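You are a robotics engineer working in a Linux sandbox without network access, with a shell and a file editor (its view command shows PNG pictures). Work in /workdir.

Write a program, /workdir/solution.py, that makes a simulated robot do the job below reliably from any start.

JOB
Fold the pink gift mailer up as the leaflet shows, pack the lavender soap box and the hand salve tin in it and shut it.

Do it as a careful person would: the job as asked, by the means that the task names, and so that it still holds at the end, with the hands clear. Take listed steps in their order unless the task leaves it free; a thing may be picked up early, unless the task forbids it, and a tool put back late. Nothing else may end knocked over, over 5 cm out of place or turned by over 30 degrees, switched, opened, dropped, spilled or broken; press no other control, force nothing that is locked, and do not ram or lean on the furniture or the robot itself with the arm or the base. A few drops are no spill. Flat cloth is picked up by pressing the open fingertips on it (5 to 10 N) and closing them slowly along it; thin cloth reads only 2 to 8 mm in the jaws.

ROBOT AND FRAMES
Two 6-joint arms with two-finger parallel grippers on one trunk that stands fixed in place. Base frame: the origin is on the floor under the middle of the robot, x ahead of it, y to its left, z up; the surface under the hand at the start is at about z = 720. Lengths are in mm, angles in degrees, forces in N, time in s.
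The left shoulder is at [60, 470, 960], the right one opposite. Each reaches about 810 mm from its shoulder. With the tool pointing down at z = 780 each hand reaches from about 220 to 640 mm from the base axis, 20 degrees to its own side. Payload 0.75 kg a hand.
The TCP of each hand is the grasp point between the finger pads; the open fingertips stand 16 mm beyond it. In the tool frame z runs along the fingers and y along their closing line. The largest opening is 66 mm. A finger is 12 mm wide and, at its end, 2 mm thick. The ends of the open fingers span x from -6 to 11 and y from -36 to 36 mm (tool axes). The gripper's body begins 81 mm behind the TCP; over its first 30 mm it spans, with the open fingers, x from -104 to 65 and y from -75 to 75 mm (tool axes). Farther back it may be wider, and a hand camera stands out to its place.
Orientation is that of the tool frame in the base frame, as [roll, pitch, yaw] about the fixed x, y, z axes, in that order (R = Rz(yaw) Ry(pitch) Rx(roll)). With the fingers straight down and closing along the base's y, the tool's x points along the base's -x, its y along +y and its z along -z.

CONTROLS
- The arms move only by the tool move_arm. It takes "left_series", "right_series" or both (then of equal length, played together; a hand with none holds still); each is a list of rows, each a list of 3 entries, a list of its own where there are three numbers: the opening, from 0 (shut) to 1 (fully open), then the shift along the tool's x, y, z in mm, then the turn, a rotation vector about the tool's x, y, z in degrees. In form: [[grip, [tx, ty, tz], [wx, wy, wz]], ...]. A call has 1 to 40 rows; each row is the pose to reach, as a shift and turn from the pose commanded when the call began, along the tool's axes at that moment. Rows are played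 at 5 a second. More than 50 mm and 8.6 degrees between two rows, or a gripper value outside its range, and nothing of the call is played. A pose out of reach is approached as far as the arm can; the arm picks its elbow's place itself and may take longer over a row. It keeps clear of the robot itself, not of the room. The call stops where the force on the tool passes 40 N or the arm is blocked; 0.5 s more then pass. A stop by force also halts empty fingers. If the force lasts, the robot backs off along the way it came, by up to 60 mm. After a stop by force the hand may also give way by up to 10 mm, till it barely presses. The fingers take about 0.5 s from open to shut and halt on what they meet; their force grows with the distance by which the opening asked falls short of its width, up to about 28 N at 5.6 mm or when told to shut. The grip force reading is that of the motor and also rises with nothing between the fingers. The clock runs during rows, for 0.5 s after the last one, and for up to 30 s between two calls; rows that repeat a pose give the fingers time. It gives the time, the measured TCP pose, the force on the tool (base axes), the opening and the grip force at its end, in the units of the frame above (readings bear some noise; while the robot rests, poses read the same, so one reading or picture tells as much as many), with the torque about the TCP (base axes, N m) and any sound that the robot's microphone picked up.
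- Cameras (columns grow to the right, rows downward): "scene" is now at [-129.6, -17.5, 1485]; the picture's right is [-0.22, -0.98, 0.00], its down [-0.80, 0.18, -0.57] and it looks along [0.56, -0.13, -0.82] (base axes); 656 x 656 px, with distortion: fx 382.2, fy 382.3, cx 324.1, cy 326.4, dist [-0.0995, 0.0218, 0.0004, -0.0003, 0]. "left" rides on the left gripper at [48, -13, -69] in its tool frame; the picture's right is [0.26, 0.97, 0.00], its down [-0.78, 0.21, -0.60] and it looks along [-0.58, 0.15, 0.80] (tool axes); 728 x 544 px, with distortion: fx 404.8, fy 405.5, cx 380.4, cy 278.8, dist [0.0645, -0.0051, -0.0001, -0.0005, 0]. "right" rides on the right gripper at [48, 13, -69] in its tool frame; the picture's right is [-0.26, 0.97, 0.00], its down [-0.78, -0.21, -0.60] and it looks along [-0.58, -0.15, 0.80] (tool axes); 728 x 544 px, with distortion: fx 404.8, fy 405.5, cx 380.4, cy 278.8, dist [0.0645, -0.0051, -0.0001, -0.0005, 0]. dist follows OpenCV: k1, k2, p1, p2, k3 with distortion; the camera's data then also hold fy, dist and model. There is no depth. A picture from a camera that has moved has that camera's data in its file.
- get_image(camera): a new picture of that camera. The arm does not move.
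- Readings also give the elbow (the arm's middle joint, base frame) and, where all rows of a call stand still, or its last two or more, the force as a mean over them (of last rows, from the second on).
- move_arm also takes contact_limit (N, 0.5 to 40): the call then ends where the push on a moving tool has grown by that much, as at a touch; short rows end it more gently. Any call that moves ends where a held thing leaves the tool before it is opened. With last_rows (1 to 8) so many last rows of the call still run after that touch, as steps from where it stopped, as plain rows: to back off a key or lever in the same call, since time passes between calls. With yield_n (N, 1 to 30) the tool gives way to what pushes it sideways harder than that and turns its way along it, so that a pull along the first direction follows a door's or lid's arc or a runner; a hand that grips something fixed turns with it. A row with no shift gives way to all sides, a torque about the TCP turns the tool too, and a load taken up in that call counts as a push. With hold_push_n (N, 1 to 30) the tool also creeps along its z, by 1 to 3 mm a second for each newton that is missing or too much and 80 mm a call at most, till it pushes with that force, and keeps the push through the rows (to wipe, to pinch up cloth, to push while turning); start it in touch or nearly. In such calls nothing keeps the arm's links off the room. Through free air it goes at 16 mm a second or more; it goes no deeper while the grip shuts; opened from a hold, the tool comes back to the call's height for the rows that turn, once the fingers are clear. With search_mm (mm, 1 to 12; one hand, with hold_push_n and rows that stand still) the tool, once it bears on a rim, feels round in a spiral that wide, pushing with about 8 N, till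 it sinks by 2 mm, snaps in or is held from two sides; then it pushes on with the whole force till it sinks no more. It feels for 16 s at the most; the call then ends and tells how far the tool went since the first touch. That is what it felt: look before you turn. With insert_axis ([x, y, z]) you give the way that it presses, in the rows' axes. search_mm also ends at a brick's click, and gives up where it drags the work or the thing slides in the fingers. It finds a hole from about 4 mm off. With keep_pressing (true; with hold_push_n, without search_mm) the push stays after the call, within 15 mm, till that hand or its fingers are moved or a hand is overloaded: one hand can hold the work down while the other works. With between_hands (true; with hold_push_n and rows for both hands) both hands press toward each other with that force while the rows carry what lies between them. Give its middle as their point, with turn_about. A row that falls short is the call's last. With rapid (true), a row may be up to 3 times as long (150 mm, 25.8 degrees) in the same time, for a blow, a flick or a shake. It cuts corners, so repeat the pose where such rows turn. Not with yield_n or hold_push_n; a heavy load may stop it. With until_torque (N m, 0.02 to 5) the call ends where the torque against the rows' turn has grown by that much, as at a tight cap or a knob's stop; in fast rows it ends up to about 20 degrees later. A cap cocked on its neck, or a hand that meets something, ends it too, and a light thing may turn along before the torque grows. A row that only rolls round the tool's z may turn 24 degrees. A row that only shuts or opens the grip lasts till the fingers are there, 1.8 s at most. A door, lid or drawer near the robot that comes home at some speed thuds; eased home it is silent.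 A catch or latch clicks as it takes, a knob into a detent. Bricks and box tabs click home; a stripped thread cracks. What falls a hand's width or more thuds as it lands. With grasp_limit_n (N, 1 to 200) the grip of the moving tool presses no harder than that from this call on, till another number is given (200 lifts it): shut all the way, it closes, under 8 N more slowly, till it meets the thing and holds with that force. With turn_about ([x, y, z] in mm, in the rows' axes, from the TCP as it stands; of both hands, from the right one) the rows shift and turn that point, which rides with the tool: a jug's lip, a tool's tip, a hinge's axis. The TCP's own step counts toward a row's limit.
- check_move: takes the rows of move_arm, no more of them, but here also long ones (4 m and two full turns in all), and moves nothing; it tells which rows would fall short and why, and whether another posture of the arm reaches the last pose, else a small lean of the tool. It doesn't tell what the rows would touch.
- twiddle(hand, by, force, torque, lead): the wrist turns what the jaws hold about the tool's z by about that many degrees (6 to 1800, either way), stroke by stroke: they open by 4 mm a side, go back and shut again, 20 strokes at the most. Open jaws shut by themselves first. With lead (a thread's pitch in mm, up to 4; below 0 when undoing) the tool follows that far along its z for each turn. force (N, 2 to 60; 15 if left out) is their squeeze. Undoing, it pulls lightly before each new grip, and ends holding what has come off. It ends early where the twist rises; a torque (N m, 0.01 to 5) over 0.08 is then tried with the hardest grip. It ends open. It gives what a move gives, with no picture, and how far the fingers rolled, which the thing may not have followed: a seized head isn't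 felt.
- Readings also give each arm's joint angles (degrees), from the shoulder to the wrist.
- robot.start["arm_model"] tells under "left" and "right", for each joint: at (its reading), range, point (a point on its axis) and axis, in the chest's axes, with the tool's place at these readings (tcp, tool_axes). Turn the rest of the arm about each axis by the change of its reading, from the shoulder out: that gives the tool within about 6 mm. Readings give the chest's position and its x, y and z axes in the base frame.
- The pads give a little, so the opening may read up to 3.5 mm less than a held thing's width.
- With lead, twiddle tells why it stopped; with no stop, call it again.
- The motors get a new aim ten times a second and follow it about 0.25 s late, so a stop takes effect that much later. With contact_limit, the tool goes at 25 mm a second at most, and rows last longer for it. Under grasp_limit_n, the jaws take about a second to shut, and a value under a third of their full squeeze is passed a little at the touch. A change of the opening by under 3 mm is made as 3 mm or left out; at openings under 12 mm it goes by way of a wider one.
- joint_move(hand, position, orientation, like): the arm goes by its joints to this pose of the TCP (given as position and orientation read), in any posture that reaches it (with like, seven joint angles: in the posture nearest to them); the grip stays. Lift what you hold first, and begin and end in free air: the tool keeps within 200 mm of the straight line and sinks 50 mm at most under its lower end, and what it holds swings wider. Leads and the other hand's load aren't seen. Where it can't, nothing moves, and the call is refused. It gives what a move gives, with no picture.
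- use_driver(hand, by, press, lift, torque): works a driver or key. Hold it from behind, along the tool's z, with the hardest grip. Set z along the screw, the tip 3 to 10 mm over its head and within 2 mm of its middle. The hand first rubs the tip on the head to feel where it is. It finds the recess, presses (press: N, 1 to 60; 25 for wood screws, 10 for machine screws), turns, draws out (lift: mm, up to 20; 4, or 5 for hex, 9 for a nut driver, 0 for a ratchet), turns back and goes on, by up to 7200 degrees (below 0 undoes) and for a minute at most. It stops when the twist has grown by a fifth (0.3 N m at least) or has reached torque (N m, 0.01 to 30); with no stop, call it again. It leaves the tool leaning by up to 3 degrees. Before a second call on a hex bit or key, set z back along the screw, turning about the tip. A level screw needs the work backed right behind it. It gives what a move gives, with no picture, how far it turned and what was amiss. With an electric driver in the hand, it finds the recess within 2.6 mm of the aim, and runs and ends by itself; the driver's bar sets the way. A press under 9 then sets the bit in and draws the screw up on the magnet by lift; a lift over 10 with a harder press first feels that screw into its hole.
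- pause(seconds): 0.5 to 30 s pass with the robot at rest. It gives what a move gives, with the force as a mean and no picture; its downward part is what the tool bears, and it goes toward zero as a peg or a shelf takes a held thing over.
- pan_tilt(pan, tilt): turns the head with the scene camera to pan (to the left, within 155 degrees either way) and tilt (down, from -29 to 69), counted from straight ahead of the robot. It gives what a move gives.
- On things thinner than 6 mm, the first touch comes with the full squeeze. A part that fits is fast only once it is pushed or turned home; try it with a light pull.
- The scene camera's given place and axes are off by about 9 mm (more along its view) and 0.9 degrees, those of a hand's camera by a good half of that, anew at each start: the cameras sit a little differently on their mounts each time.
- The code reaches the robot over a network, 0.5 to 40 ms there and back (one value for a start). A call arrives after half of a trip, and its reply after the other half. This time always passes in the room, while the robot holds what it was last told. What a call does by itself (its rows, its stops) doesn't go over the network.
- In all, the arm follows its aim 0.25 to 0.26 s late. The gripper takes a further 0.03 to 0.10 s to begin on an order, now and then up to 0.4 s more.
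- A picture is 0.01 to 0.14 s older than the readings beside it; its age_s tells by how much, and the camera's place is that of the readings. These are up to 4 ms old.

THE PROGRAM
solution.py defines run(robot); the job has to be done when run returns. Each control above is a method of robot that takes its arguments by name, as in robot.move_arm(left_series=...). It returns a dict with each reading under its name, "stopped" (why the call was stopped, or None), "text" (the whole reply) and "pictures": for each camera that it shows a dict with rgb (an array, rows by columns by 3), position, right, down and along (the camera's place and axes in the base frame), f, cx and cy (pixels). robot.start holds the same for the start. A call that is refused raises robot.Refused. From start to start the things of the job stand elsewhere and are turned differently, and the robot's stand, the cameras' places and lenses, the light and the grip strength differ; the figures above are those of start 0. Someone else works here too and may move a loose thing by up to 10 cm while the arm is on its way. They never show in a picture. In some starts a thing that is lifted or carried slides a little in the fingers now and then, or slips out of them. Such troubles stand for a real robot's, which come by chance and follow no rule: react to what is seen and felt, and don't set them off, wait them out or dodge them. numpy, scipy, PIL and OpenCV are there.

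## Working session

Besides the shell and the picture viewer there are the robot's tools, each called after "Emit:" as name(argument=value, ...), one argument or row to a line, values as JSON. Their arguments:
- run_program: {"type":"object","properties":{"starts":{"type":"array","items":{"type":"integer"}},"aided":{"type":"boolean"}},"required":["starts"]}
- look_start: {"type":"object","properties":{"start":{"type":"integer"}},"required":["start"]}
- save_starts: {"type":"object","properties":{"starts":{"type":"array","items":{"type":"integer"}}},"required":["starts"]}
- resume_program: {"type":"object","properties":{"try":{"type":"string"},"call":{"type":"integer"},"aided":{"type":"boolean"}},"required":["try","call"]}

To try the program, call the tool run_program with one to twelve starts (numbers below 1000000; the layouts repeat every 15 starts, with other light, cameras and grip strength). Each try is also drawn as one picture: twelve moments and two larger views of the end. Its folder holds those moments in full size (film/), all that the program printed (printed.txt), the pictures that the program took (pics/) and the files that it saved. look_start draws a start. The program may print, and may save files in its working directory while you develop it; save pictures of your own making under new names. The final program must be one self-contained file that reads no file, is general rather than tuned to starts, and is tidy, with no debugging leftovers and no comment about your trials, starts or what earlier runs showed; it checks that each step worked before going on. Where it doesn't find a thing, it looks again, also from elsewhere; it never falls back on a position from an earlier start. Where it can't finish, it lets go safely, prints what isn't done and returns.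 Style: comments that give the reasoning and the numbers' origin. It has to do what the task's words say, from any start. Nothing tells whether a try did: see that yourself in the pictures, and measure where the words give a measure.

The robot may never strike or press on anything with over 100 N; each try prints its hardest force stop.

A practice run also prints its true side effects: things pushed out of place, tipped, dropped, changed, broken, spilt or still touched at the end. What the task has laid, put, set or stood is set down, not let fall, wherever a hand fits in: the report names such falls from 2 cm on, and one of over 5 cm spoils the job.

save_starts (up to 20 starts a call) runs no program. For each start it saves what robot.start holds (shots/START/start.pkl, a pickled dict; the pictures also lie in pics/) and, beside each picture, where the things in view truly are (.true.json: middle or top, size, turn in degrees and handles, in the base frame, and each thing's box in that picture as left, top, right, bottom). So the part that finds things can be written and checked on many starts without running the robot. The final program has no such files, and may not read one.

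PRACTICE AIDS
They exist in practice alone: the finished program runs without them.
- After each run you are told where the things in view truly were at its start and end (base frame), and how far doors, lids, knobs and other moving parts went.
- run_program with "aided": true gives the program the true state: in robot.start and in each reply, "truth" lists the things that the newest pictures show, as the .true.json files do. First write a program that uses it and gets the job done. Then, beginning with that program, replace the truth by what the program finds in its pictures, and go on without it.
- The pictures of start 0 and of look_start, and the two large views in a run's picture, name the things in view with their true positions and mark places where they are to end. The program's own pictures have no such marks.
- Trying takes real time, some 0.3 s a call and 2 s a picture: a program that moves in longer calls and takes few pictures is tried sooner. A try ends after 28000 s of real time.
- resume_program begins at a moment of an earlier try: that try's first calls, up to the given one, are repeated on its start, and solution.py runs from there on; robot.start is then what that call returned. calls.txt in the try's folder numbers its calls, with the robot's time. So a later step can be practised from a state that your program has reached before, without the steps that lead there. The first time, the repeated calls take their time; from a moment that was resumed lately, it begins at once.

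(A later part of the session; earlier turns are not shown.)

Emit:
resume_program(
  try="runs/084_start4",
  call=356,
  aided=true,
)

```text
start 4: the program ran to its end; ended at 921 s after 36 calls; force stops 0; side effects: none; picture: runs/085_start4/film.png
truly, at the start (base frame, mm): pink gift mailer middle [343.0, -14.0, 721.0], turned -122.0 degrees; lavender soap box middle [310.0, -356.0, 733.0], turned -87.0 degrees; pink gift mailer inside top [346.0, -16.0, 723.0], turned -122.0 degrees; hand salve tin middle [403.0, -357.0, 732.0], turned -91.0 degrees; pink gift mailer back wall middle [419.0, -63.0, 721.0], turned to -0.0 degrees (shut 90.0, open 0.0); pink gift mailer front wall middle [266.0, 34.0, 721.0], turned to 0.0 degrees (shut 90.0, open 0.0); pink gift mailer left outer wall middle [409.0, 92.0, 721.0], turned to -0.0 degrees (shut 90.0, open 0.0); pink gift mailer left back ear middle [480.0, 37.0, 721.0], turned to 0.0 degrees (shut 90.0, open 0.0); pink gift mailer left front ear middle [329.0, 131.0, 721.0], turned to -0.0 degrees (shut 90.0, open 0.0); pink gift mailer left wall top middle [428.0, 121.0, 721.0], turned to 0.0 degrees (shut 90.0, open 0.0); pink gift mailer right outer wall middle [276.0, -120.0, 721.0], turned to -0.0 degrees (shut 90.0, open 0.0); pink gift mailer right back ear middle [356.0, -160.0, 721.0], turned to 0.0 degrees (shut 90.0, open 0.0); pink gift mailer left inner wall middle [446.0, 150.0, 721.0], turned to 0.0 degrees (shut 90.0, open 0.0); pink gift mailer lid middle [495.0, -110.0, 721.0], turned to -0.0 degrees (shut 90.0, open 0.0); pink gift mailer right wall top middle [258.0, -150.0, 721.0], turned to 0.0 degrees (shut 90.0, open 0.0); pink gift mailer left lid wing middle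 [551.0, -21.0, 721.0], turned to 0.0 degrees (shut 90.0, open 0.0)
truly, at the end (base frame, mm): pink gift mailer middle [407.0, 30.0, 721.0], turned -90.0 degrees; lavender soap box middle [310.0, -356.0, 733.0], turned -87.0 degrees; pink gift mailer inside top [411.0, 30.0, 723.0], turned -90.0 degrees; hand salve tin middle [403.0, -357.0, 732.0], turned -91.0 degrees; pink gift mailer left inner wall middle [406.0, 224.0, 723.0], turned to 0.3 degrees (shut 90.0, open 0.0); pink gift mailer left wall top middle [406.0, 190.0, 722.0], turned to 0.4 degrees (shut 90.0, open 0.0); pink gift mailer left lid wing middle [490.0, 136.0, 840.0], turned to 0.0 degrees (shut 90.0, open 0.0); pink gift mailer left front ear middle [373.0, 124.0, 752.0], turned to 81.6 degrees (shut 90.0, open 0.0); pink gift mailer left outer wall middle [406.0, 155.0, 722.0], turned to 0.4 degrees (shut 90.0, open 0.0); pink gift mailer left back ear middle [445.0, 128.0, 755.0], turned to 73.1 degrees (shut 90.0, open 0.0); bamboo gift tray middle [355.0, -356.0, 725.0], turned -91.0 degrees; pink gift mailer right wall top middle [407.0, -104.0, 773.0], turned to 31.7 degrees (shut 90.0, open 0.0); pink gift mailer front wall middle [347.0, 30.0, 753.0], turned to 89.3 degrees (shut 90.0, open 0.0); pink gift mailer lid middle [490.0, 31.0, 839.0], turned to -6.9 degrees (shut 90.0, open 0.0); pink gift mailer right inner wall middle [407.0, -76.0, 786.0], turned to 79.4 degrees (shut 90.0, open 0.0); pink gift mailer tuck flap middle [513.0, 31.0, 921.0], turned to -1.2 degrees (shut 90.0, open 0.0)
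truly, parts that move: pink gift mailer back wall turns from 90 (shut) to 0 (open) degrees: -0 at the start, -0 to 92.3 on the way, 90.5 at the end; pink gift mailer front wall turns from 90 (shut) to 0 (open) degrees: 0 at the start, 0 to 91.7 on the way, 89.3 at the end; pink gift mailer left outer wall turns from 90 (shut) to 0 (open) degrees: -0 at the start, -0 to 2.6 on the way, 0.4 at the end; pink gift mailer left back ear turns from 90 (shut) to 0 (open) degrees: 0 at the start, 0 to 78 on the way, 73.1 at the end; pink gift mailer left front ear turns from 90 (shut) to 0 (open) degrees: -0 at the start, -0 to 81.6 on the way, 81.6 at the end; pink gift mailer left wall top turns from 90 (shut) to 0 (open) degrees: 0 at the start, 0 to 0.4 on the way, 0.4 at the end; pink gift mailer right outer wall turns from 90 (shut) to 0 (open) degrees: -0 at the start, -0 to 90.5 on the way, 49.6 at the end; pink gift mailer right back ear turns from 90 (shut) to 0 (open) degrees: 0 at the start, 0 to 0 on the way, 0 at the end
RETRY 392 the right wall does not stand
STOP the right wall does not stand
```

```bash
cd /workdir && cat runs/085_start4/log.txt; ls runs/085_start4 runs/085_start4/pics | head -40; cat dev/e40.py
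```

```text
   see [408.1  35.3 -87.1] 0.94 {'back': 81, 'right outer': 45, 'right top': 49, 'right inner': 59} err [-0.6  0.7 -0. ]
   see [408.2  34.5 -87. ] 0.94 {'back': 80} err [-0.4  0.3  0.1]
[366] astride: F=88 B=78 lid=-5 tuck=-1 rfe=90 lfe=81 lbe=72 rO=90 rT=38 rI=82 rW=3 | off [0.4 0.4] -0.1 | r miss [-0 -4 -3] F [ 8 -3 10] w 42 f-/right outer:0 f+/right top:-0 f+/right inner:-0
[370] ear held: F=92 rO=85 | off [-4.6 0.9] 0.1 | l miss [-5 -4 -4] F [-3 -4 4] w 3 f+/left front ear:-4
[374] ear held: F=90 B=92 rfe=89 lbe=76 rO=84 rI=83 | off [-6.1 2.9] -1.6 | l miss [-6 7 1] F [-1 5 7] w 3 f+/left back ear:1 f-/left back ear:-1 f-/left front ear:-5
[375] ridge: rT=48 | off [-6.3 3. ] -1.6 | r miss [-5 -4 -1] F [ 1 -0 14] w 45 f-/right outer:-0 f+/right top:-1 f+/right inner:-1
   MSG 376 stopped in row 6 (right hand): the held thing left the tool; the commanded pose is now the measured one
[379] curl 22: rO=89 rT=10 rI=133 rW=17 | off [-6.1 3.1] -0.7 | r miss [-8 5 17] F [ 4 -3 14] w 31 f-/right back ear:1 f-/right outer:-1
MARK curlright call 379 t 891.7
[381] squeezed: B=90 lbe=73 rO=90 rT=57 rI=122 rW=5 | off [-1.6 -2.3] -1.6 | r miss [-3 -2 2] F [-5 3 -1] w 8 f-/right back ear:-1 f-/right outer:-2 f-/right top:-0
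MARK sqright call 381 t 895.7
[383] slid: rfe=90 rT=60 rI=120 | off [-1.2 -3.3] -1.5 | r miss [-2 -2 -1] F [-2 1 8] w 9 f-/right back ear:0 f-/right outer:-1
[386] seated: lid=-7 rfe=87 rO=50 rT=33 rI=88 | off [-0.6 -3.4] -1.6 | r miss [ 1 -0 -1] F [-2 3 13] w 0 f+/right inner:0 f-/right inner:-0
   see [402.7  34.4 -89. ] 0.95 {'back': 80, 'right outer': 46, 'right top': 50, 'right inner': 61} err [-1.   0.4 -0.2]
RETRY 392 the right wall does not stand [('roll_side', 1383), ('check', 57)]
[392] failed: rT=32 rI=79 | off [0.5 1. ] 0.2
MARK fail4 call 392 t 921.1
STOP the right wall does not stand
runs/085_start4:
calls.txt
film
film.png
log.txt
p357_scene.pkl
p357_scene.png
p364_scene.pkl
p364_scene.png
p392_scene.pkl
p392_scene.png
pics
printed.txt
solution.py
state_curlright.pk
state_fail4.pk
state_sqright.pk

runs/085_start4/pics:
409_scene.json
409_scene.png
410_scene.json
410_scene.png
417_scene.json
417_scene.png
446_scene.json
446_scene.png

def run(robot):
    j=begin(robot); names='cal back front rears lears right left soap tin rwing lwing shut'.split()
    try:
        for k,(name,*step) in enumerate(steps_of(j)):
            if k<getattr(j,'done',0): continue
            if RESUME and getattr(j,'fails',0) and not hasattr(j,'resumed'): j.resumed=1; j.fails=0; j.withdraw()
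            t=attempt(j,*step)
            if t: print('GAVE UP',name,t); return
            j.done=k+1; T(j,'DONE '+name); mark(j,names[k])
            if names[k]==UNTIL: return
        j.go_home(*j.arms)
    except Stop as e: print('STOP',e)
```

```bash
cd /workdir && cat src/g_pack.py
```

```text
# ---------------------------------------------------------------- packing and shutting


class Packer(Folder):
    """Packs the gifts and shuts the lid."""

    def settle(self):
        """Finds the made-up box, and draws it to the packing place if it lies too far from there."""
        self.update()
        if not self.lies_at(PACK, 16, 6):
            self.hold_wall(self.right, PACK)
            self.go(self.right, (None, None, 0.35, 0), (self.right.goal[0] + 80 * Z,), (self.mailer.at(220, -30, 130),))
            self.update()

    def placing(self, lean):
        """The right hand's attitude in the box: it leans to the front, which keeps its body off the lid."""
        return self.tool((0, -sin(lean), cos(lean)), (1, 0, 0), (0, -1, 0))

    def seek(self, gift):
        """Looks for a gift on the table, then in the box, then with the hand's camera round the box."""
        arm, m = self.right, self.mailer
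        found = find_gift(self.scene(), gift)
        if found is not None and np.abs(m.R.T @ (found[0] - m.at(0, 0)))[0] > 90:
            return found
        # With the fingers straight down the camera looks over the front wall, and the hand's body clears the lid.
        self.go(arm, (m.at(200, -35, 155), self.tool(Z, X, -Y), 1.0), (m.at(0, -35, 155),))
        found = find_gift(self.look(arm), gift)
        self.go(arm, (m.at(200, -35, 155),))
        for target in (m.at(170, 0), vec(370, -350, TABLE), vec(270, -250, TABLE)) if found is None else ():
            view = self.look_at(arm, target, [attitude(arm, 10, 10, roll) for roll in (0, 40)])
            found = view and find_gift(view, gift)
            if found is not None:
                break
        check(found is not None, f"the {gift.name} is not to be seen")
        return found

    def is_packed(self, gift, centre, angle):
        """Whether a gift lies in its half of the box, clear of where the wings and the tuck come down."""
        m = self.mailer
        u, v, _ = m.R.T @ (centre - m.at(0, 0))
        skew = abs(cos(angle - m.yaw)) if gift.length > gift.width else 0
        half_u, half_v = (gift.width + skew * gift.length) / 2, (gift.length + skew * gift.width) / 2
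        D(f"   {gift.name} at u {u:.1f} v {v:.1f} skew {skew:.2f}")
        return abs(u - gift.slot) < 24 and abs(u) + half_u < 77 and half_u - abs(u) < 12 and -51 < v - half_v and v + half_v < 60

    def grasp_pose(self, gift, centre, angle):
        """Across the gift's width, in the attitude that suits the arm best; the tips stay 8 mm off the floor."""
        arm, m = self.right, self.mailer

        def ease(choice):
            """How far the joints stay from their ends, and the wrist from straight, on the way to the box."""
            lean, turn = choice
            R, q, least = rot(turn * Z) @ self.placing(lean), 1, 30
            way = between((centre + R @ vec(20, 0, -115), R), (centre, R), 6)
            for pose in way + between((centre, R), (m.at(190, 0, 50), self.placing(lean)), 12):
                q = arm.joints(*pose, q)
                if q is None or not clear_of_deck(*pose):
                    return -np.inf
                least = min(least, abs(q[4]), *(q - LOW), *(HIGH - q))
            # The greater lean leaves the hand more room in the box.
            return least - 0.05 * abs((turn + 180) % 360 - 180) + 2 * lean * (least > 12)

        in_box = np.abs(m.R.T @ (centre - m.at(0, 0)))[0] < 90
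        if gift.length > gift.width:
            turns = [(angle - m.yaw) % 180 - 90, (angle - m.yaw) % 180 + 90][:2 - in_box]
        else:
            turns = [0] if in_box else range(0, 360, 30)
        lean, turn = max(((lean, turn) for lean in (31, 22) for turn in turns), key=ease)
        return centre + 8 * Z, rot(turn * Z) @ self.placing(lean)

    def pick(self, gift, centre, angle):
        arm = self.right
        # The gift is looked at again from just above, till it lies where the hand was aimed.
        for _ in range(3):
            tip, R = self.grasp_pose(gift, centre, angle)
            self.play({arm: self.reach(arm, tip + R @ vec(15, 0, -85), R, 1.0, 30 * Z)})
            found = find_gift(self.look(arm), gift)
            check(found is not None, f"the {gift.name} is gone from where it was seen")
            shift = np.linalg.norm(found[0] - centre)
            centre, angle = found
            D(f"   {gift.name} shift {shift:.1f}", centre, round(angle))
            if shift < 15:
                break
        tip, R = self.grasp_pose(gift, centre, angle)
        self.go(arm, (tip - 35 * R[:, 2], R), (tip,), step=15)
        T(self, "at", arm)
        # 8 N hold ten times its weight and do not dent a carton.
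        self.go(arm, (None, None, 0.0), (), (), (), grasp_limit_n=8)
        T(self, "gripped", arm)
        check(abs(arm.width - gift.width) < 5, f"the fingers missed the {gift.name}")
        return arm.pose()[0][2] - FOOT

    def put_in(self, gift, height):
        """Carries the held gift, low while it can, and sets it down in the box; height is the tips' above its foot."""
        arm, m = self.right, self.mailer
        lean = np.degrees(np.arccos(-arm.goal[1][2, 2]))
        # Along v the hand has a centimetre of play, between the front wall at its fingers and the lid at its body.
        spot, R = m.at(gift.slot, np.interp(lean, (22, 31), (-5, 11)), CARD + height), self.placing(lean)
        in_box = np.abs(m.R.T @ (arm.goal[0] - m.at(0, 0)))[0] < 90
        # The arm sags by 7 mm out here, which leaves the gift 10 mm over the wall.
        over_wall = [(m.at(190, 0, 45 + height), R), (m.at(150, 0, 85 + height),), (m.at(gift.slot, 0, 85 + height),)]
        self.go(arm, (arm.goal[0] + 25 * Z,), *[] if in_box else over_wall, step=25)
        T(self, "over", arm)
        if arm.width > gift.width - 8:
            self.go(arm, (spot + 30 * Z, R), (spot + 8 * Z,), step=15)
            self.go(arm, (spot, None, None, -2 * Z), (), step=3)
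            T(self, "down", arm)
        # The fingers open only a little, since the other gift may lie beside them.
        spot = arm.pose()[0] - m.way(np.sign(gift.slot), 0, 0) * 2
        self.go(arm, (spot, None, (gift.width + 7) / OPENING, 0), (vec(*spot[:2], TABLE + 100),), step=15, grasp_limit_n=200)
        self.go(arm, (m.at(200, -20, 130),))

    def pack(self, gift):
        self.go_home(self.left)
        for _ in range(4):
            self.settle()
            found = self.seek(gift)
            if self.is_packed(gift, *found):
                return
            self.put_in(gift, self.pick(gift, *found))
        raise Failed(f"the {gift.name} does not lie in the box")

    def beside(self, arm, lean, camera):
        """Fingers that point at the lid's edge from the side, one before it and one behind."""
        return self.tool((-arm.side * cos(lean), 0, sin(lean)), (0, 1, 0), (0, 0, camera))

    def pinch_tuck(self, arm):
        R = self.beside(arm, 25, 1)
        self.play({arm: self.reach(arm, self.mailer.on("tuck", -60 * arm.side, 277, CARD / 2), R, 0.5, -90 * R[:, 2])})
        self.go(arm, (None, None, 0.0), (), (None, None, None, -8 * Z))
        T(self, "pinched", arm)
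        check(arm.width > 1, "the fingers missed the tuck")

    def unpinch(self, arm):
        self.go(arm, (None, None, None, 0), (None, None, 0.5), (arm.goal[0] - 130 * arm.goal[1][:, 2],))

    def fold_wing(self, arm):
        """While the other hand holds the lid, one finger folds a wing right over and squeezes it against the other."""
        s, other, wing = -arm.side, self.other(arm), arm.name + " wing"
        self.settle()
        self.go_home(*self.arms)
        self.pinch_tuck(other)
        self.update()
        m, R = self.mailer, self.beside(arm, 15, -1)
        A, t = m.frame("lid")
        hinge, o, n = t + A @ vec(81.7 * s, 190, CARD / 2), s * A[:, 0], A[:, 2]
        off = m.way(s, 0, 0.2) * 60

        def at(along, ahead, opening, force=2.0):
            """The front fingertip so far out from the crease and before the lid."""
            normal = unit(n * along - o * ahead)
            return hinge + along * o + (ahead - opening / 2) * n, R, opening / OPENING, force * normal

        self.play({arm: self.reach(arm, *at(36, -22, 10)[:3], off)})
        sweep = (36, 0, 25), (36, 18, 42), (32, 37, 58), (18, 46, 64), (2, 48, 64), (-20, 43, 56), (-35, 26, 34)
        # Squeezed flat on the lid, the wing comes to rest at 90 degrees.
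        self.go(arm, *[at(*k) for k in sweep], (hinge - 36 * o + n * CARD / 2, None, 0.0, 0), (), step=10)
        T(self, f"{wing} squeezed", arm, expect={wing: 178})
        layers = arm.width
        self.go(arm, at(-33, 30, 45, 0), at(-15, 47, 64, 0), at(10, 48, 64, 0), at(30, 45, 64, 0), step=12)
        self.go(arm, (arm.goal[0] + 2 * off,))
        self.unpinch(other)
        # Lid and wing together read 6 mm, the lid alone 2.
        check(layers > 4, f"the fingers missed the {wing}")
        self.expect({wing: 90})
        check(self.update({wing: (90, 0)})[wing] > 60, f"the {wing} is not folded in")
        self.expect({wing: 90})

    def fold_tuck(self):
        """Folds the tuck to 100 degrees only. It rests at 56, and its spring against the front wall keeps the lid shut."""
        arm = self.right
        self.pinch_tuck(arm)
        m = self.mailer
        A, t = m.frame("tuck")
        spot, R = A.T @ (arm.goal[0] - t), A.T @ arm.goal[1]

        def at(angle):
            A, t = m.folded({"tuck": angle}).frame("tuck")
            return t + A @ spot, A @ R, None, 0

        self.go(arm, *[at(a) for a in range(0, 101, 10)], turn=5)
        T(self, "tuck 100", arm, expect={"tuck": 100})
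        self.call("pause", seconds=6)
        self.go(arm, *[at(a) for a in range(90, 59, -10)])
        self.unpinch(arm)
        self.go(arm, (m.at(200, 20, 240),))
        self.expect({"tuck": 56})
        check(self.update({"tuck": (56, 0)})["tuck"] > 35, "the tuck is not folded")

    def lid_hand(self, tilt):
        """The right hand's attitude astride the lid, and the way from its back finger to its front one."""
        lean = np.interp(tilt, (-48, 0, 20), (60, 25, 14))
        R = self.tool((sin(lean), -cos(lean) * sin(tilt), cos(lean) * cos(tilt)), (0, cos(tilt), sin(tilt)), (-1, 0, 0))
        return R, self.mailer.way(0, -cos(tilt), -sin(tilt))

    def lid_push(self, angle, tilt, v=220, opening=OPENING, gap=0.0, force=1.0):
        """The stop with the back fingertip on the lid, which is folded to this angle."""
        R, ahead = self.lid_hand(tilt)
        A, t = self.mailer.folded({"lid": angle}).frame("lid")
        back = t + A @ vec(0, v, -gap - 6 * abs(A[:, 2] @ R[:, 0]))
        return back + ahead * opening / 2, R, opening / OPENING, force * A[:, 2]

    def ridge_pinch(self, angle, fold):
        """The stop with one fingertip on the lid and one on the tuck, so that the opening sets the fold between them."""
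        R, ahead = self.lid_hand(min(angle + fold / 2 - 90, 18))
        m = self.mailer.folded({"lid": angle, "tuck": fold})
        front, n = m.on("tuck", 0, 269), m.frame("lid")[0][:, 2]
        opening = (front - m.on("lid", 0, 200)) @ n / (ahead @ n)
        force = np.interp(fold, (60, 100), (0.5, 2.2)) * m.frame("tuck")[0][:, 2]
        return front - ahead * opening / 2, R, opening / OPENING, force

    def lid_angle(self):
        """How far the lid is down. From the front a lid that is ajar has the outline of a shut one, so a hand looks from the side."""
        m = self.mailer
        view = self.look_at(self.right, m.at(40, 0, 70), [attitude(self.right, 35, 0, roll) for roll in (90, 60)])
        check(view is not None, "the lid cannot be looked at")
        self.mailer = likeliest(view, m, [{"lid": angle} for angle in range(0, 91, 10)])
        self.expect({"tuck": max(56, self.mailer.folds["lid"])})
        D("   lid", self.mailer.folds["lid"])
        return self.mailer.folds["lid"]

    def shut(self):
        arm, other = self.right, self.left
        self.settle()
        # The left hand's open fingers hold the box down by the outer edge of its left wall, clear of the lid.
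        R = self.tool((-sin(35), 0, cos(35)), (0, 1, 0), (1, 0, 1))
        self.press(other, -94.5, -18, R, 1.0, 15, w=65.8 - 6 * sin(35))
        folds = self.update()
        if folds["tuck"] < 35:
            self.fold_tuck()
        mark(self, "flaps")
        m = self.mailer
        if m.folds["lid"] < 30:
            self.play({arm: self.reach(arm, *self.lid_push(0, -48, gap=8)[:3], m.way(0.3, 0.5, 0.8) * 70)})
            self.go(arm, *[self.lid_push(a, a - 50) for a in (0, 10, 20, 30, 40, 48)], step=6)
        else:
            self.play({arm: self.reach(arm, *self.lid_push(m.folds["lid"], -2, gap=5)[:3], 50 * Z)})
        T(self, "lid 48", arm, other, expect={"lid": 48})
        self.expect({"lid": 55})
        # The tuck's edge clears the front wall only if it is folded past 110 degrees while the lid passes 60.
        self.go(arm, *[self.ridge_pinch(48, a) for a in (60, 70, 80, 90, 97, 104, 111, 118)], step=5)
        T(self, "tuck 118", arm, expect={"lid": 48, "tuck": 118})
        self.go(arm, *[self.ridge_pinch(*k) for k in ((54, 118), (60, 118), (65, 116), (70, 112))], step=5)
        T(self, "in", arm, expect={"lid": 70, "tuck": 112})
        self.go(arm, self.lid_push(71, 14, 195, 52), *[self.lid_push(a, 10, 195) for a in (74, 80, 88)], step=6)
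        self.go(arm, self.lid_push(90, 10, 195, force=4), ())
        T(self, "press", arm, expect={"lid": 90, "tuck": 90})
        # Time lets the lid's crease creep, so that it springs back the less.
        self.call("pause", seconds=10)
        self.let_go(arm, (arm.goal[0] + 60 * Z,), (arm.goal[0] + m.way(1, 0, 0.5) * 170,))
        self.leave_flap(other)
        self.go_home(other)
        self.expect({"lid": 90, "tuck": 90})
        self.update()
        check(self.lid_angle() > 85, "the lid does not stay shut")
```

```bash
cd /workdir && cat dev/geo.py dev/core.py dev/k4.py; sed -n 1,75p src/c_vision.py
```

```text
from scipy.spatial import ConvexHull
def _box(x,y,z): return np.array([(a,b,c) for a in x for b in y for c in z],float)
def pieces(width):
    """convex pieces of the gripper, tool frame relative to TIP"""
    out={}
    for s in (1,-1):
        h=width/2
        out['f+' if s>0 else 'f-']=np.array([(x,s*(h+y),z) for x,y,z in [(-3,0,16),(9,0,16),(-3,2,16),(9,2,16),(-27,4,-50),(30,4,-50),(-27,30,-50),(30,30,-50),(-27,4,-78),(30,4,-78),(-27,36,-78),(30,36,-78)]],float)
    out['rail']=_box((-37,32),(-75,75),(-78,-102)); out['d405']=np.array([(x,y,z) for y in(-30,30) for x,z in((-118,-120),(-95,-94),(-65,-115),(-75,-140),(-20,-125),(-20,-140))],float)
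    out['cube']=_box((40,66),(-25,25),(-74,-97)); out['wrist']=_box((-30,35),(-35,35),(-102,-215))
    return {k:v-TIP for k,v in out.items()}
_H={}
def hulls(width):
    k=round(width)
    if k not in _H: _H[k]={n:(P,ConvexHull(P).equations,ConvexHull(P).simplices) for n,P in pieces(k).items()}
    return _H[k]
def _grid(o):
    o=np.float32(o); P=[(u,v) for u in np.arange(o[:,0].min(),o[:,0].max(),4) for v in np.arange(o[:,1].min(),o[:,1].max(),4) if cv2.pointPolygonTest(o,(float(u),float(v)),False)>=0]
    P+=[a+(b-a)*t for a,b in zip(o,np.roll(o,-1,0)) for t in np.arange(0,1,2/np.linalg.norm(b-a))]
    return np.column_stack([np.array(P),np.full(len(P),CARD/2)])
GRID={n:_grid(p[3]) for n,p in PANELS.items()}
def clash(m,tip,R,width,margin=0,other=None):
    out=[]
    for n,G in GRID.items():
        A,t=m.frame(n); P=(G@A.T+t-tip)@R
        for k,(V,E,_) in hulls(width).items():
            d=(P@E[:,:3].T+E[:,3]).max(1).min()-CARD/2
            if d<margin: out.append(f'{k}/{n}:{d:.0f}')
    for k,(V,E,_) in hulls(width).items():
        W=V@R.T+tip
        if W[:,2].min()-TABLE<margin: out.append(f'{k}/table:{W[:,2].min()-TABLE:.0f}')
        if other:
            S=np.concatenate([W+(np.roll(W,i,0)-W)*t for i in range(1,len(W)//2+1) for t in(0,.25,.5,.75)])
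            for k2,(V2,E2,_) in hulls(other[2]).items():
                d=(((S-other[0])@other[1])@E2[:,:3].T+E2[:,3]).max(1).min()
                if d<20: out.append(f'{k}/OTHER {k2}:{d:.0f}')
    return out
def draw(m,hands,eye=(0.5,-1,0.6),size=420,scale=1.05):
    e=m.R@unit(eye); r=unit(np.cross(Z,e)); u=np.cross(e,r); c=m.at(0,0,70); im=np.full((size,size,3),235,np.uint8); zb=np.full((size,size),-1e9); yy,xx=np.mgrid[:size,:size]
    def poly(P,col,edge):
        Q=np.column_stack([size/2+scale*(P-c)@r,size/2-scale*(P-c)@u,(P-c)@e]); n=np.cross(Q[1]-Q[0],Q[-1]-Q[0])
        if abs(n[2])<1e-6: return
        k=np.zeros((size,size),np.uint8); cv2.fillPoly(k,[np.int32(Q[:,:2].round())],1)
        if edge: cv2.polylines(k,[np.int32(Q[:,:2].round())],True,2)
        z=np.clip(Q[0,2]-(n[0]*(xx-Q[0,0])+n[1]*(yy-Q[0,1]))/n[2],Q[:,2].min(),Q[:,2].max()); ok=(k>0)&(z>zb-.5); zb[ok]=z[ok]
        sh=.55+.45*abs(unit(np.cross(P[1]-P[0],P[-1]-P[0]))@unit([.3,.5,1])); im[ok]=np.array(col)*sh; im[ok&(k==2)]=(60,40,90)
    for n,p in PANELS.items(): poly(np.array([m.on(n,*q,CARD/2) for q in p[3]]),(200,170,255),True)
    for (tip,R,w),col in zip(hands,((200,140,90),(110,170,110))):
        for V,E,S in hulls(w).values():
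            for s in S: poly(V[s]@R.T+tip,col,False)
    return im
"""the sources without the harness, for offline tests"""
import glob,pickle,json,numpy as np
exec(''.join(open(f).read() for f in sorted(glob.glob('/workdir/src/[a-y]_*.py'))))
np.set_printoptions(precision=2,suppress=True,linewidth=220)
def shot(n):
    st=pickle.load(open(f'/workdir/shots/{n}/start.pkl','rb')); t=json.load(open(f'/workdir/shots/{n}/pics/000_scene.true.json'))
    t=t if isinstance(t,list) else t.get('things',t)
    return st,{x['name']:x for x in t}
import sys; sys.path.insert(0,'/workdir/dev')
from core import *
exec(open('/workdir/dev/geo.py').read())
j=Packer.__new__(Packer); f={'back':90,'front':90}
for s in('left','right'): f|={f'{s} outer':90,f'{s} top':90,f'{s} inner':90,f'{s} back ear':90,f'{s} front ear':90}
m=j.mailer=Mailer(*WORK,f)
def gap(tip,R,w):
    c=[x.split(':') for x in clash(m,tip,R,w,40)]
    g=lambda *n:min([int(d) for k,d in c if k.split('/')[1] in n] or [40])
    return g('front'),g('lid','tuck','right wing','left wing','back'),g('left top','left inner')
for name,u,w,o in (('curl',80,22,28),('hold',90,38,10),('place',-26,10,50)):
    print(name)
    for lean in (22,26,30,34,38):
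        R=j.tool((0,-sin(lean),cos(lean)),(1,0,0),(0,-1,0)); print(lean,[(v,gap(m.at(u,v,w),R,o)) for v in(-11,-5,0,5,10,15)])
# ---------------------------------------------------------------- pictures


def axes_of(picture):
    u, _, vt = np.linalg.svd(np.column_stack([picture["right"], picture["down"], picture["along"]]))
    return u @ vt


def patches(faint, strong):
    """Those connected areas of a faint colour that have it strongly in five pixels or more."""
    count, parts = cv2.connectedComponents(np.uint8(faint))
    return np.uint8(np.bincount(parts[faint & strong], minlength=count)[parts] >= 5)


class View:
    """A picture with its camera's pose and the colour maps that the fits use."""

    def __init__(self, picture, pose=None, thin=11):
        self.rgb = np.asarray(picture["rgb"])
        self.f = vec(picture["f"], picture.get("fy", picture["f"]))
        self.c = vec(picture["cx"], picture["cy"])
        self.dist = np.array(picture.get("dist", np.zeros(5)), float)
        self.pose = pose or (np.array(picture["position"], float), axes_of(picture))
        smooth = cv2.GaussianBlur(self.rgb.astype(np.float32), (0, 0), 0.8)
        r, g, b = np.moveaxis(smooth, -1, 0)
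        self.light = r + g + b + 30
        # Wood, paper and the robot have as much green as the mean of red and blue, in any light. The card
        # lacks a tenth of its light in green, lit or shaded. The lower quartile stands for the colour cast,
        # within limits, since card or tray may fill the picture.
        share = (r + b - 2 * g) / self.light
        share -= np.clip(np.percentile(share[::4, ::4], 25), -0.035, 0.01)
        self.magenta = share * self.light
        # The card has 0.7 to 0.85 times as much blue as red, the soap box about as much or more.
        # Where the red is overexposed, half as much of the card's colour shows.
        self.pink = ((share > np.where(r > 245, 0.025, 0.055)) & (b < 0.92 * r)).astype(np.uint8)
        # A gift's colour is faint on thin, blurred rims, and elsewhere farther from grey than any cast takes white.
        self.purple = patches((share > 0.04) & (b > 0.92 * r) & (b > 1.05 * g), (b - g > 0.06 * self.light) & (b > 80))
        self.green = patches((share < -0.04) & (g > 0.95 * r), (g - np.maximum(r, b) > 0.04 * self.light) & (g > 50))
        # Black and dark grey areas are the robot, unless they are thin (in pixels), as the card's cut edges are.
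        white = np.percentile(r[::4, ::4], 99)
        grey = (np.abs(share) < 0.055) & (r - b < 0.27 * r) & (r < 0.5 * white) | (r < 0.28 * white)
        kernel = np.ones((thin, thin))
        self.hidden = cv2.dilate(cv2.morphologyEx(grey.astype(np.uint8), cv2.MORPH_OPEN, kernel), np.ones((thin + 2,) * 2))
        self.hidden[:4] = self.hidden[-4:] = self.hidden[:, :4] = self.hidden[:, -4:] = 1

    def project(self, points, pose=None):
        C, R = pose or self.pose
        P = (points - C) @ R
        xy = P[..., :2] / np.maximum(P[..., 2:], 1e-3)
        x, y = xy[..., 0], xy[..., 1]
        k1, k2, p1, p2 = self.dist[:4]
        r = np.minimum(x * x + y * y, 3.0)
        k = 1 + k1 * r + k2 * r * r
        bent = np.stack([x * k + 2 * p1 * x * y + p2 * (r + 2 * x * x),
                         y * k + 2 * p2 * x * y + p1 * (r + 2 * y * y)], -1)
        return bent * self.f + self.c

    def rays(self, pixels):
        K = np.array([[self.f[0], 0, self.c[0]], [0, self.f[1], self.c[1]], [0, 0, 1]])
        xy = cv2.undistortPoints(np.asarray(pixels, float).reshape(-1, 1, 2), K, self.dist).reshape(-1, 2)
        return np.column_stack([xy, np.ones(len(xy))]) @ self.pose[1].T

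    def on_plane(self, pixels, z):
        C, rays = self.pose[0], self.rays(pixels)
        return C + rays * ((z - C[2]) / rays[:, 2:])

    def sample(self, image, pixels, order=0, outside=0):
        return map_coordinates(image, [pixels[..., 1], pixels[..., 0]], order=order, cval=outside)

    def across(self, points, along, outward):
        """The pixels of points on an edge, and the picture's direction across the edge, outward."""
        at = self.project(points)
        t = self.project(points + 0.5 * along) - at
        n = np.stack([t[:, 1], -t[:, 0]], 1) / (np.linalg.norm(t, axis=1, keepdims=True) + 1e-9)
        return at, n * np.sign(((self.project(points + 0.5 * outward) - at) * n).sum(1, keepdims=True))
```

```bash
cd /workdir && cat dev/dry.py | head -110; grep -h -E "astride|curl 22|squeezed|slid|seated|click" runs/0[6-8]*/log.txt | cut -c1-110 | tail -70
```

```text
"""Kinematic dry run of solution.py (resume builds only): checks reach and row limits."""
import runpy,pickle,os,sys,numpy as np
from scipy.spatial.transform import Rotation
g=runpy.run_path('/workdir/solution.py'); os.makedirs('/tmp/dry',exist_ok=True); os.chdir('/tmp/dry')
G=g['run'].__globals__; G['DRY']=True
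for k in ('BAND','BAND_LOADED','SAG','GIVE'): G[k]=G[k]*0
g=G
st=pickle.load(open('/workdir/shots/12/start.pkl','rb'))
class Fake:
    class Refused(Exception): pass
    def __init__(s):
        n,_,arms=pickle.loads(g['RESUME']); s.arms={}; s.t=0; s.hold=0
        for d in arms:
            a=g['Arm'].__new__(g['Arm']); a.bearing=np.zeros(3); a.__dict__.update(d); s.arms[a.name]=a
        s.start=s.reply()
    def reply(s):
        r=dict(stopped=None,text='time',pictures=st['pictures'],time=s.t,truth=[])
        for n,a in s.arms.items():
            p,R=a.nominal(a.q); r[n+'_position']=p; r[n+'_orientation']=Rotation.from_matrix(R).as_euler('xyz',degrees=True)
            r[n+'_joint angles']=np.insert(a.q,2,0); r[n+'_gripper_width']=round(max(66*a.grip,s.hold),1); r[n+'_wrist_force']=[0,0,0]; r[n+'_finger_force']=0; r[n+'_wrist_torque']=[0,0,0]
        return r
    def move_arm(s,**kw):
        s.hold={8:50,200:0}.get(kw.get('grasp_limit_n'),s.hold)
        for n,a in s.arms.items():
            if n+'_series' not in kw: continue
            p0,R0=a.command; last=(p0,R0); worst=tight=None
            where=lambda:[f'{x.name}:{x.lineno}' for x in __import__('traceback').extract_stack() if 'solution' in x.filename and x.name not in('send','play','go','call','both','run','attempt')]
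            for grip,t,w in kw[n+'_series']:
                p,R=p0+R0@np.array(t),R0@g['rot'](w)
                assert g['rows_for'](last,(p,R),50,8.6)==1,'row too long'
                q=a.solve(p,R,a.q); last=(p,R)
                if np.abs(q-a.q).max()>25: print('  DRY big joint step',n,(q-a.q).round(),q.round(),where())
                a.way=np.clip(a.way+(q-a.q)/.125,-1,1); a.q=q+g['SAG']*a.torques(q,np.zeros(3))[0]; a.grip=grip
                tip,A=a.pose()
                if not g['clear_of_deck'](tip,A): print('  DRY deck',n,tip.round(),where())
                low=(tip+(g['BODY']-g['TIP'])@A.T)[:,2].min()
                B=tip+(g['BODY']-g['TIP'])@A.T; B=B[(B[:,1]<-262)&(B[:,0]>265)&(B[:,0]<475)]
                if len(B) and B[:,2].min()<752 and (worst is None or B[:,2].min()<worst[2]): worst=B[B[:,2].argmin()].round()
                mg=np.minimum(q-g['LOW'],g['HIGH']-q)
                if mg.min()<1 and (tight is None or mg.min()<tight[0]): tight=mg.min().round(1),q.round()
                if low<724: print('  DRY body low',n,low.round(),tip.round(),where())
            where=lambda:[f'{x.name}:{x.lineno}' for x in __import__('traceback').extract_stack() if 'solution' in x.filename and x.name not in('send','play','go','call','both','run','ask','attempt')]
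            if worst is not None: print('  DRY tray',n,worst,where())
            if tight is not None: print('  DRY tight',n,*tight,where())
            a.command=last; k=len(kw[n+'_series'])
        s.t+=.5+.2*k
        return s.reply()
    def get_image(s,camera): return s.reply()
    def pause(s,seconds): return s.reply()
    def pan_tilt(s,**kw): return s.reply()
    def joint_move(s,hand,position,orientation,like=None):
        a=s.arms[hand]; a.command=(np.array(position),Rotation.from_euler('xyz',orientation,degrees=True).as_matrix()); a.q=a.solve(*a.command,a.q if like is None else np.delete(like,2)); return s.reply()
if '-q' in sys.argv: g['run'].__globals__['T']=lambda *a,**k:None
f=Fake()
P=G['Packer']; G['check']=lambda *a:None; P.update=lambda j,*a:j.mailer.folds; P.scene=lambda j:None; P.look=lambda j,a:j
gifts={'purple':(G['vec'](*eval(os.environ.get('SOAP','311,-372')),723),float(os.environ.get('YAW',-88))),'green':(G['vec'](*eval(os.environ.get('TIN','404,-375')),723),0)}
G['find_gift']=lambda v,g:gifts[g.colour]; G['likeliest']=lambda v,m,c:m.folded(c[-1]); _put=P.put_in
def put(j,g,h): j.right.width=50; _put(j,g,h); gifts[g.colour]=(j.mailer.at(g.slot,-5,3),0)
P.put_in=put; _b=G['begin']
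def b(r):
    j=_b(r); j.done=getattr(j,'done',1); j.clicks=0
    if 'AT' in os.environ: j.mailer=j.mailer.moved(eval(os.environ['AT']))
    return j
G['begin']=b; _sw=P.by_joints
def sw(j,arm,*a,**k):
    rows=_sw(j,arm,*a,**k); o=j.other(arm); bad=set()
    for tip,R,grip,_ in rows: bad|=set(G['clash'](j.mailer,tip,R,66*grip,8,(*o.pose(),o.width)))
    if bad: print('  DRY swing',arm.name,sorted(bad)[:6],[f'{x.name}:{x.lineno}' for x in __import__('traceback').extract_stack() if 'solution' in x.filename and x.name not in('reach','swing','attempt','run')])
    return rows
P.by_joints=sw
if 'MC' in os.environ:
    import io,contextlib,collections,traceback
    fails={}; G['mark']=lambda *a:None; P.by_joints=_sw; G['T']=lambda *a,**k:None
    n0=int(os.environ['MC'])
    for seed in range(n0,n0+int(os.environ.get('N',20))):
        rng=np.random.default_rng(seed); f=Fake(); j=b(f); U=lambda *s:rng.uniform(-1,1,len(s))*s
        gifts.update(purple=(G['vec'](*(U(25,38)+(323,-382)),723),rng.uniform(*eval(os.environ.get('YAWS','-105,-40')))),green=(G['vec'](*(U(22,48)+(412,-355)),723),0))
        for a in j.arms: a.errors=rng.normal(size=17)*G['ERROR_SIZES']*np.r_[1,1,1,1,1,2,np.ones(11)]; a.goal=a.pose(); f.arms[a.name].errors=a.errors
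        j.mailer=j.mailer.moved(U(28,38,38)+(327,-15,-91)); _d=P.drag
        def drag(j,place): _d(j,place); j.mailer=j.mailer.moved(place+U(5.6,5.6,3.4))
        P.drag=drag; _h=P.hold_wall
        def hw(j,a,p): _h(j,a,p); j.mailer=j.mailer.moved(j.mailer.place+U(8,8,4))
        P.hold_wall=hw; _c=P.close_side
        def cs(j,a,c): _c(j,a,c); j.mailer=j.mailer.moved(j.mailer.place+U(8,8,4))
        P.close_side=cs; out=io.StringIO()
        for name,step,*args in G['steps_of'](j)[1:]:
            try:
                with contextlib.redirect_stdout(out): step(*args)
            except G['Failed'] as e:
                tb=e.__traceback__; w=[f'{x.name}:{x.lineno}' for x in traceback.extract_tb(tb)][1:-1]
                while tb.tb_next: tb=tb.tb_next
                l=tb.tb_frame.f_locals; a=l.get('arm',l.get('self')); q=a.solve(l['tip']-l['R']@G['TIP'],l['R'],l.get('near',1)) if 'R' in l else None
                print(seed,name,e,w,j.mailer.place,q,a.errors[:6]); break
        for l in out.getvalue().split('\n'):
            if 'DRY' in l: fails.setdefault(' '.join(l.split()[1:3])+' '+l[l.index("['"):],[]).append(' '.join(l[:l.index("['")].split()[3:]))
        P.drag=_d; P.hold_wall=_h; P.close_side=_c
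    for k,v in sorted(fails.items()): print(len(v),k.replace("'",''),min(v))
    sys.exit()
try: g['run'](f)
except G['Failed'] as e:
    import traceback; print('FAILED',e,[(x.name,x.lineno) for x in traceback.extract_tb(e.__traceback__)][1:-2]); tb=e.__traceback__
    while tb.tb_next: tb=tb.tb_next
    l=tb.tb_frame.f_locals
    if 'near' in l and 'tip' in l: a=l.get('arm',l['self']); print('near',l['near'],'solve',a.solve(l['tip']-l['R']@G['TIP'],l['R'],l['near'] if l['near'] is not None else 1))
    sys.exit()
if 1: print('dry ok, time',round(f.t))
[163] astride: rfe=90 rbe=95 rO=90 rT=46 rI=30 | off [-2. -0.3] -0.2 | r miss [-1 2 5] F [ 2 -1 5] w 57
[172] curl 22: F=91 rO=89 rT=98 rI=59 | off [-3.1 1.5] -1.0 | r miss [-1 3 4] F [ 2 -2 4] w 28 f+/right inner:
[174] squeezed: rT=70 rI=110 lO=2 | off [ 0.4 -1.3] -1.5 tilt 2 z 724.0 | r miss [ 0 -0 2] F [-5 2 -3] w 8 f-/
   MSG 176 heard: click, click
[176] slid: lfe=80 lbe=71 rT=80 rI=100 lO=1 | off [ 1.2 -3.1] -1.7 | r miss [ 2 -2 -1] F [ 0 -2 10] w 9 f-/rig
[179] seated: rT=88 rI=91 | off [ 1.2 -3.3] -1.9 | r miss [ 1 -1 -1] F [-4 5 15] w 0 f+/right top:-1 f-/right 
[206] astride: F=89 B=87 lfe=90 lbe=90 lO=90 lT=40 lI=40 | off [-0.7 0.1] -0.1 | l miss [0 3 4] F [-3 -1 6] w 
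[209] curl 22: B=88 lO=89 lT=98 lI=58 | off [ 1.6 -0.2] 0.1 | l miss [2 1 2] F [-2 -2 3] w 28 f+/left outer:-0
[212] squeezed: lT=75 lI=105 | off [-1.9 -3.1] -0.3 | l miss [-2 -2 -1] F [ 3 1 -4] w 8 f+/left outer:-1 f+/le
   MSG 214 heard: click, click
[214] slid: B=89 lO=90 lT=81 lI=99 | off [-2.9 -2.3] -0.1 | l miss [-3 -1 -2] F [-2 -3 11] w 9 f+/left outer:-
[217] seated: lI=98 | off [-30.9 -4. ] 1.7 | l miss [-15 -13 -23] F [ 1 -0 2] w 0 f+/left top:-2 f+/left inner
RETRY 102 the fingers slid over the card's edge [('raise_front', 1125), ('nip', 1019), ('check', 57)]
RETRY 123 the fingers slid over the card's edge [('raise_front', 1125), ('nip', 1019), ('check', 57)]
RETRY 144 the fingers slid over the card's edge [('raise_front', 1125), ('nip', 1019), ('check', 57)]
RETRY 165 the fingers slid over the card's edge [('raise_front', 1125), ('nip', 1019), ('check', 57)]
STOP the fingers slid over the card's edge
[232] astride: rfe=94 rbe=92 rO=91 rT=17 rI=66 | off [0.4 0.8] 0.1 | r miss [-1 2 2] F [ 4 -2 4] w 57 f-/right
[241] curl 22: rT=18 rI=137 | off [-1.5 0.6] -1.3 | r miss [-3 2 4] F [ 2 -1 3] w 27 f-/right outer:-1
[245] squeezed: lfe=82 lbe=71 rT=58 rI=122 lO=1 | off [ 3.7 -2.4] -1.3 tilt 2 z 724.0 | r miss [ 1 -1 -0] F [-
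[247] slid: rT=60 rI=119 | off [ 3.5 -3.9] -1.4 | r miss [ 2 -2 -4] F [ 1 -2 8] w 9 f-/right outer:-1 f+/right
[250] seated: F=89 rfe=86 rbe=86 lbe=67 rO=51 rT=32 rI=88 | off [6.9 4.8] 3.3 | r miss [0 2 2] F [-4 5 17] w 0
[268] astride: B=79 rbe=87 rO=81 rI=82 | off [-0.6 -0.5] -0.3 | r miss [1 1 0] F [ 3 -4 4] w 53 f-/right outer
[279] curl 22: rO=88 rI=134 rW=12 | off [-3.6 6.7] -1.5 | r miss [-7 10 19] F [ 5 -5 18] w 35 f-/right front e
[281] squeezed: B=89 rbe=90 lbe=73 rO=90 rI=128 rW=5 | off [2.3 0.4] -1.5 | r miss [-1 4 9] F [-1 1 3] w 11 f-
[283] squeezed again: lbe=72 rI=123 | off [ 5.8 -1. ] -1.3 tilt 1 z 724.0 | r miss [ 4 1 -2] F [-4 3 -3] w 8 f
[285] slid: lbe=71 rI=120 | off [ 5.5 -2.8] -2.0 | r miss [ 4 -1 -4] F [ 1 -1 7] w 9 f-/right front ear:-1 f-/
[288] seated: lid=-3 rbe=86 lbe=68 rO=51 rI=90 | off [8. 6.] 3.3 | r miss [1 1 2] F [-4 5 19] w 0
[171] astride: F=82 rbe=96 rO=90 rT=49 rI=27 | off [-0.3 -0.2] 0.0 | r miss [-1 2 4] F [ 3 -2 5] w 57 f-/right
[180] curl 22: F=91 rT=99 rI=59 | off [-1.7 0.8] -1.3 | r miss [-1 3 3] F [ 1 -2 4] w 29 f-/right front ear:-2
[182] squeezed: lfe=79 lbe=71 rT=72 rI=108 lO=2 | off [ 3. -2.] -1.1 tilt 1 z 724.0 | r miss [1 1 1] F [-4 2 -
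   MSG 184 heard: click, click
[184] slid: lfe=77 rT=80 rI=100 | off [ 3.2 -3.3] -1.3 | r miss [ 2 -1 -3] F [-0 -0 10] w 9 f-/right front ear
[187] seated: rT=94 rI=86 | off [ 3.3 -3.2] -1.4 | r miss [-0 -1 -2] F [-1 1 21] w 0 f-/right top:-1 f-/right 
[214] astride: F=89 lfe=90 lbe=90 lO=90 lT=45 lI=31 | off [1.9 1.4] 0.0 | l miss [2 2 4] F [-1 -1 5] w 57 f+/l
[217] curl 22: rT=92 lO=89 lT=98 lI=59 | off [2.9 2. ] 0.1 | l miss [2 2 2] F [-1 -0 1] w 27 f+/left outer:0 f
[220] squeezed: lO=90 lT=79 lI=101 | off [-4.3 -2. ] 0.1 | l miss [-4 -2 -2] F [ 1 1 -0] w 8 f+/left outer:-0 
   MSG 222 heard: click, click
[222] slid: B=89 lT=80 lI=100 | off [-3.3 -2.8] -0.1 | l miss [-4 -2 -2] F [-0 -2 8] w 9 f+/left outer:0 f-/le
[225] seated: lT=90 lI=90 | off [-3.3 -1.8] 0.3 tilt 1 z 723.0 | l miss [-3 -1 -2] F [ 4 4 14] w 0 f+/left top
MARK astride call 242 t 565.1
[270] astride: F=88 B=79 tuck=-1 rfe=89 rbe=88 lfe=83 lbe=68 rO=85 rT=38 rI=87 | off [-1.7 0.3] -0.5 | r miss 
[279] curl 22: rO=89 rT=41 rI=118 | off [-1.6 4.5] -2.6 | r miss [-2 0 1] F [ 2 -2 2] w 29 f+/front:1 f-/right
[281] squeezed: rO=90 rT=58 rI=122 lO=2 | off [4.5 3. ] -1.4 tilt 3 z 726.0 | r miss [ 1 0 -1] F [-4 3 -5] w 8
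[283] slid: rfe=90 rT=60 rI=120 lO=1 | off [4.7 0.8] -1.5 | r miss [ 3 -2 -4] F [ 1 -2 9] w 9 f+/front:0 f-/ri
[286] seated: rfe=88 rbe=88 rO=49 rT=34 rI=87 rW=-1 | off [7.5 2.6] 0.2 | r miss [0 1 1] F [-2 4 16] w 0 f+/ri
[307] astride: B=78 rfe=89 rO=83 rT=37 rI=81 | off [-6. 3.8] 2.5 | r miss [-0 -1 2] F [ 1 -1 2] w 28 f-/right 
[332] astride: F=88 B=76 rfe=89 rbe=88 lfe=67 rO=86 rT=37 rI=87 | off [-3.2 0.2] -1.0 | r miss [-1 -1 0] F [ 2
[341] curl 22: rT=16 rI=124 rW=12 | off [-2.6 6.6] -2.3 | r miss [-5 9 20] F [10 -8 19] w 32 f-/right outer:-1
[345] squeezed: rfe=90 rO=90 rT=56 rW=3 | off [2.1 1.1] -2.1 | r miss [0 3 7] F [-1 2 0] w 8 f-/right outer:-2
[347] slid: rT=59 rI=120 | off [2.8 0.3] -2.3 | r miss [1 1 1] F [-2 1 8] w 9 f-/right outer:-1
[350] seated: lid=-5 rfe=87 rbe=88 rO=50 rT=32 rI=89 | off [ 3.8 -0.8] -2.3 | r miss [1 0 0] F [-2 2 17] w 0 f
[367] astride: F=88 B=78 rfe=89 rO=86 rT=34 rI=94 | off [0.4 0.4] -0.2 | r miss [ 2 -2 -2] F [3 0 1] w 27 f-/r
[376] curl 22: rO=89 rT=38 rI=119 | off [-1.5 2.7] -1.5 | r miss [-3 -0 2] F [ 2 -2 2] w 29 f-/right outer:-0
[380] squeezed: rbe=90 rO=90 rT=58 rI=122 lO=2 rW=1 | off [4.4 0.4] -0.4 tilt 2 z 725.0 | r miss [ 2 -2 -0] F 
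[382] slid: rT=60 rI=120 lO=1 | off [ 4.9 -1.6] -0.5 | r miss [ 3 -3 -3] F [ 2 -2 10] w 9 f-/right outer:-1 f-
[385] seated: rfe=87 rbe=88 rO=51 rT=32 rI=88 rW=3 | off [ 7.3 -1.5] 0.5 | r miss [0 0 1] F [-2 4 14] w 0 f+/r
[366] astride: F=88 B=78 lid=-5 tuck=-1 rfe=90 lfe=81 lbe=72 rO=90 rT=38 rI=82 rW=3 | off [0.4 0.4] -0.1 | r m
[379] curl 22: rO=89 rT=10 rI=133 rW=17 | off [-6.1 3.1] -0.7 | r miss [-8 5 17] F [ 4 -3 14] w 31 f-/right ba
[381] squeezed: B=90 lbe=73 rO=90 rT=57 rI=122 rW=5 | off [-1.6 -2.3] -1.6 | r miss [-3 -2 2] F [-5 3 -1] w 8 
[383] slid: rfe=90 rT=60 rI=120 | off [-1.2 -3.3] -1.5 | r miss [-2 -2 -1] F [-2 1 8] w 9 f-/right back ear:0 
[386] seated: lid=-7 rfe=87 rO=50 rT=33 rI=88 | off [-0.6 -3.4] -1.6 | r miss [ 1 -0 -1] F [-2 3 13] w 0 f+/ri
```

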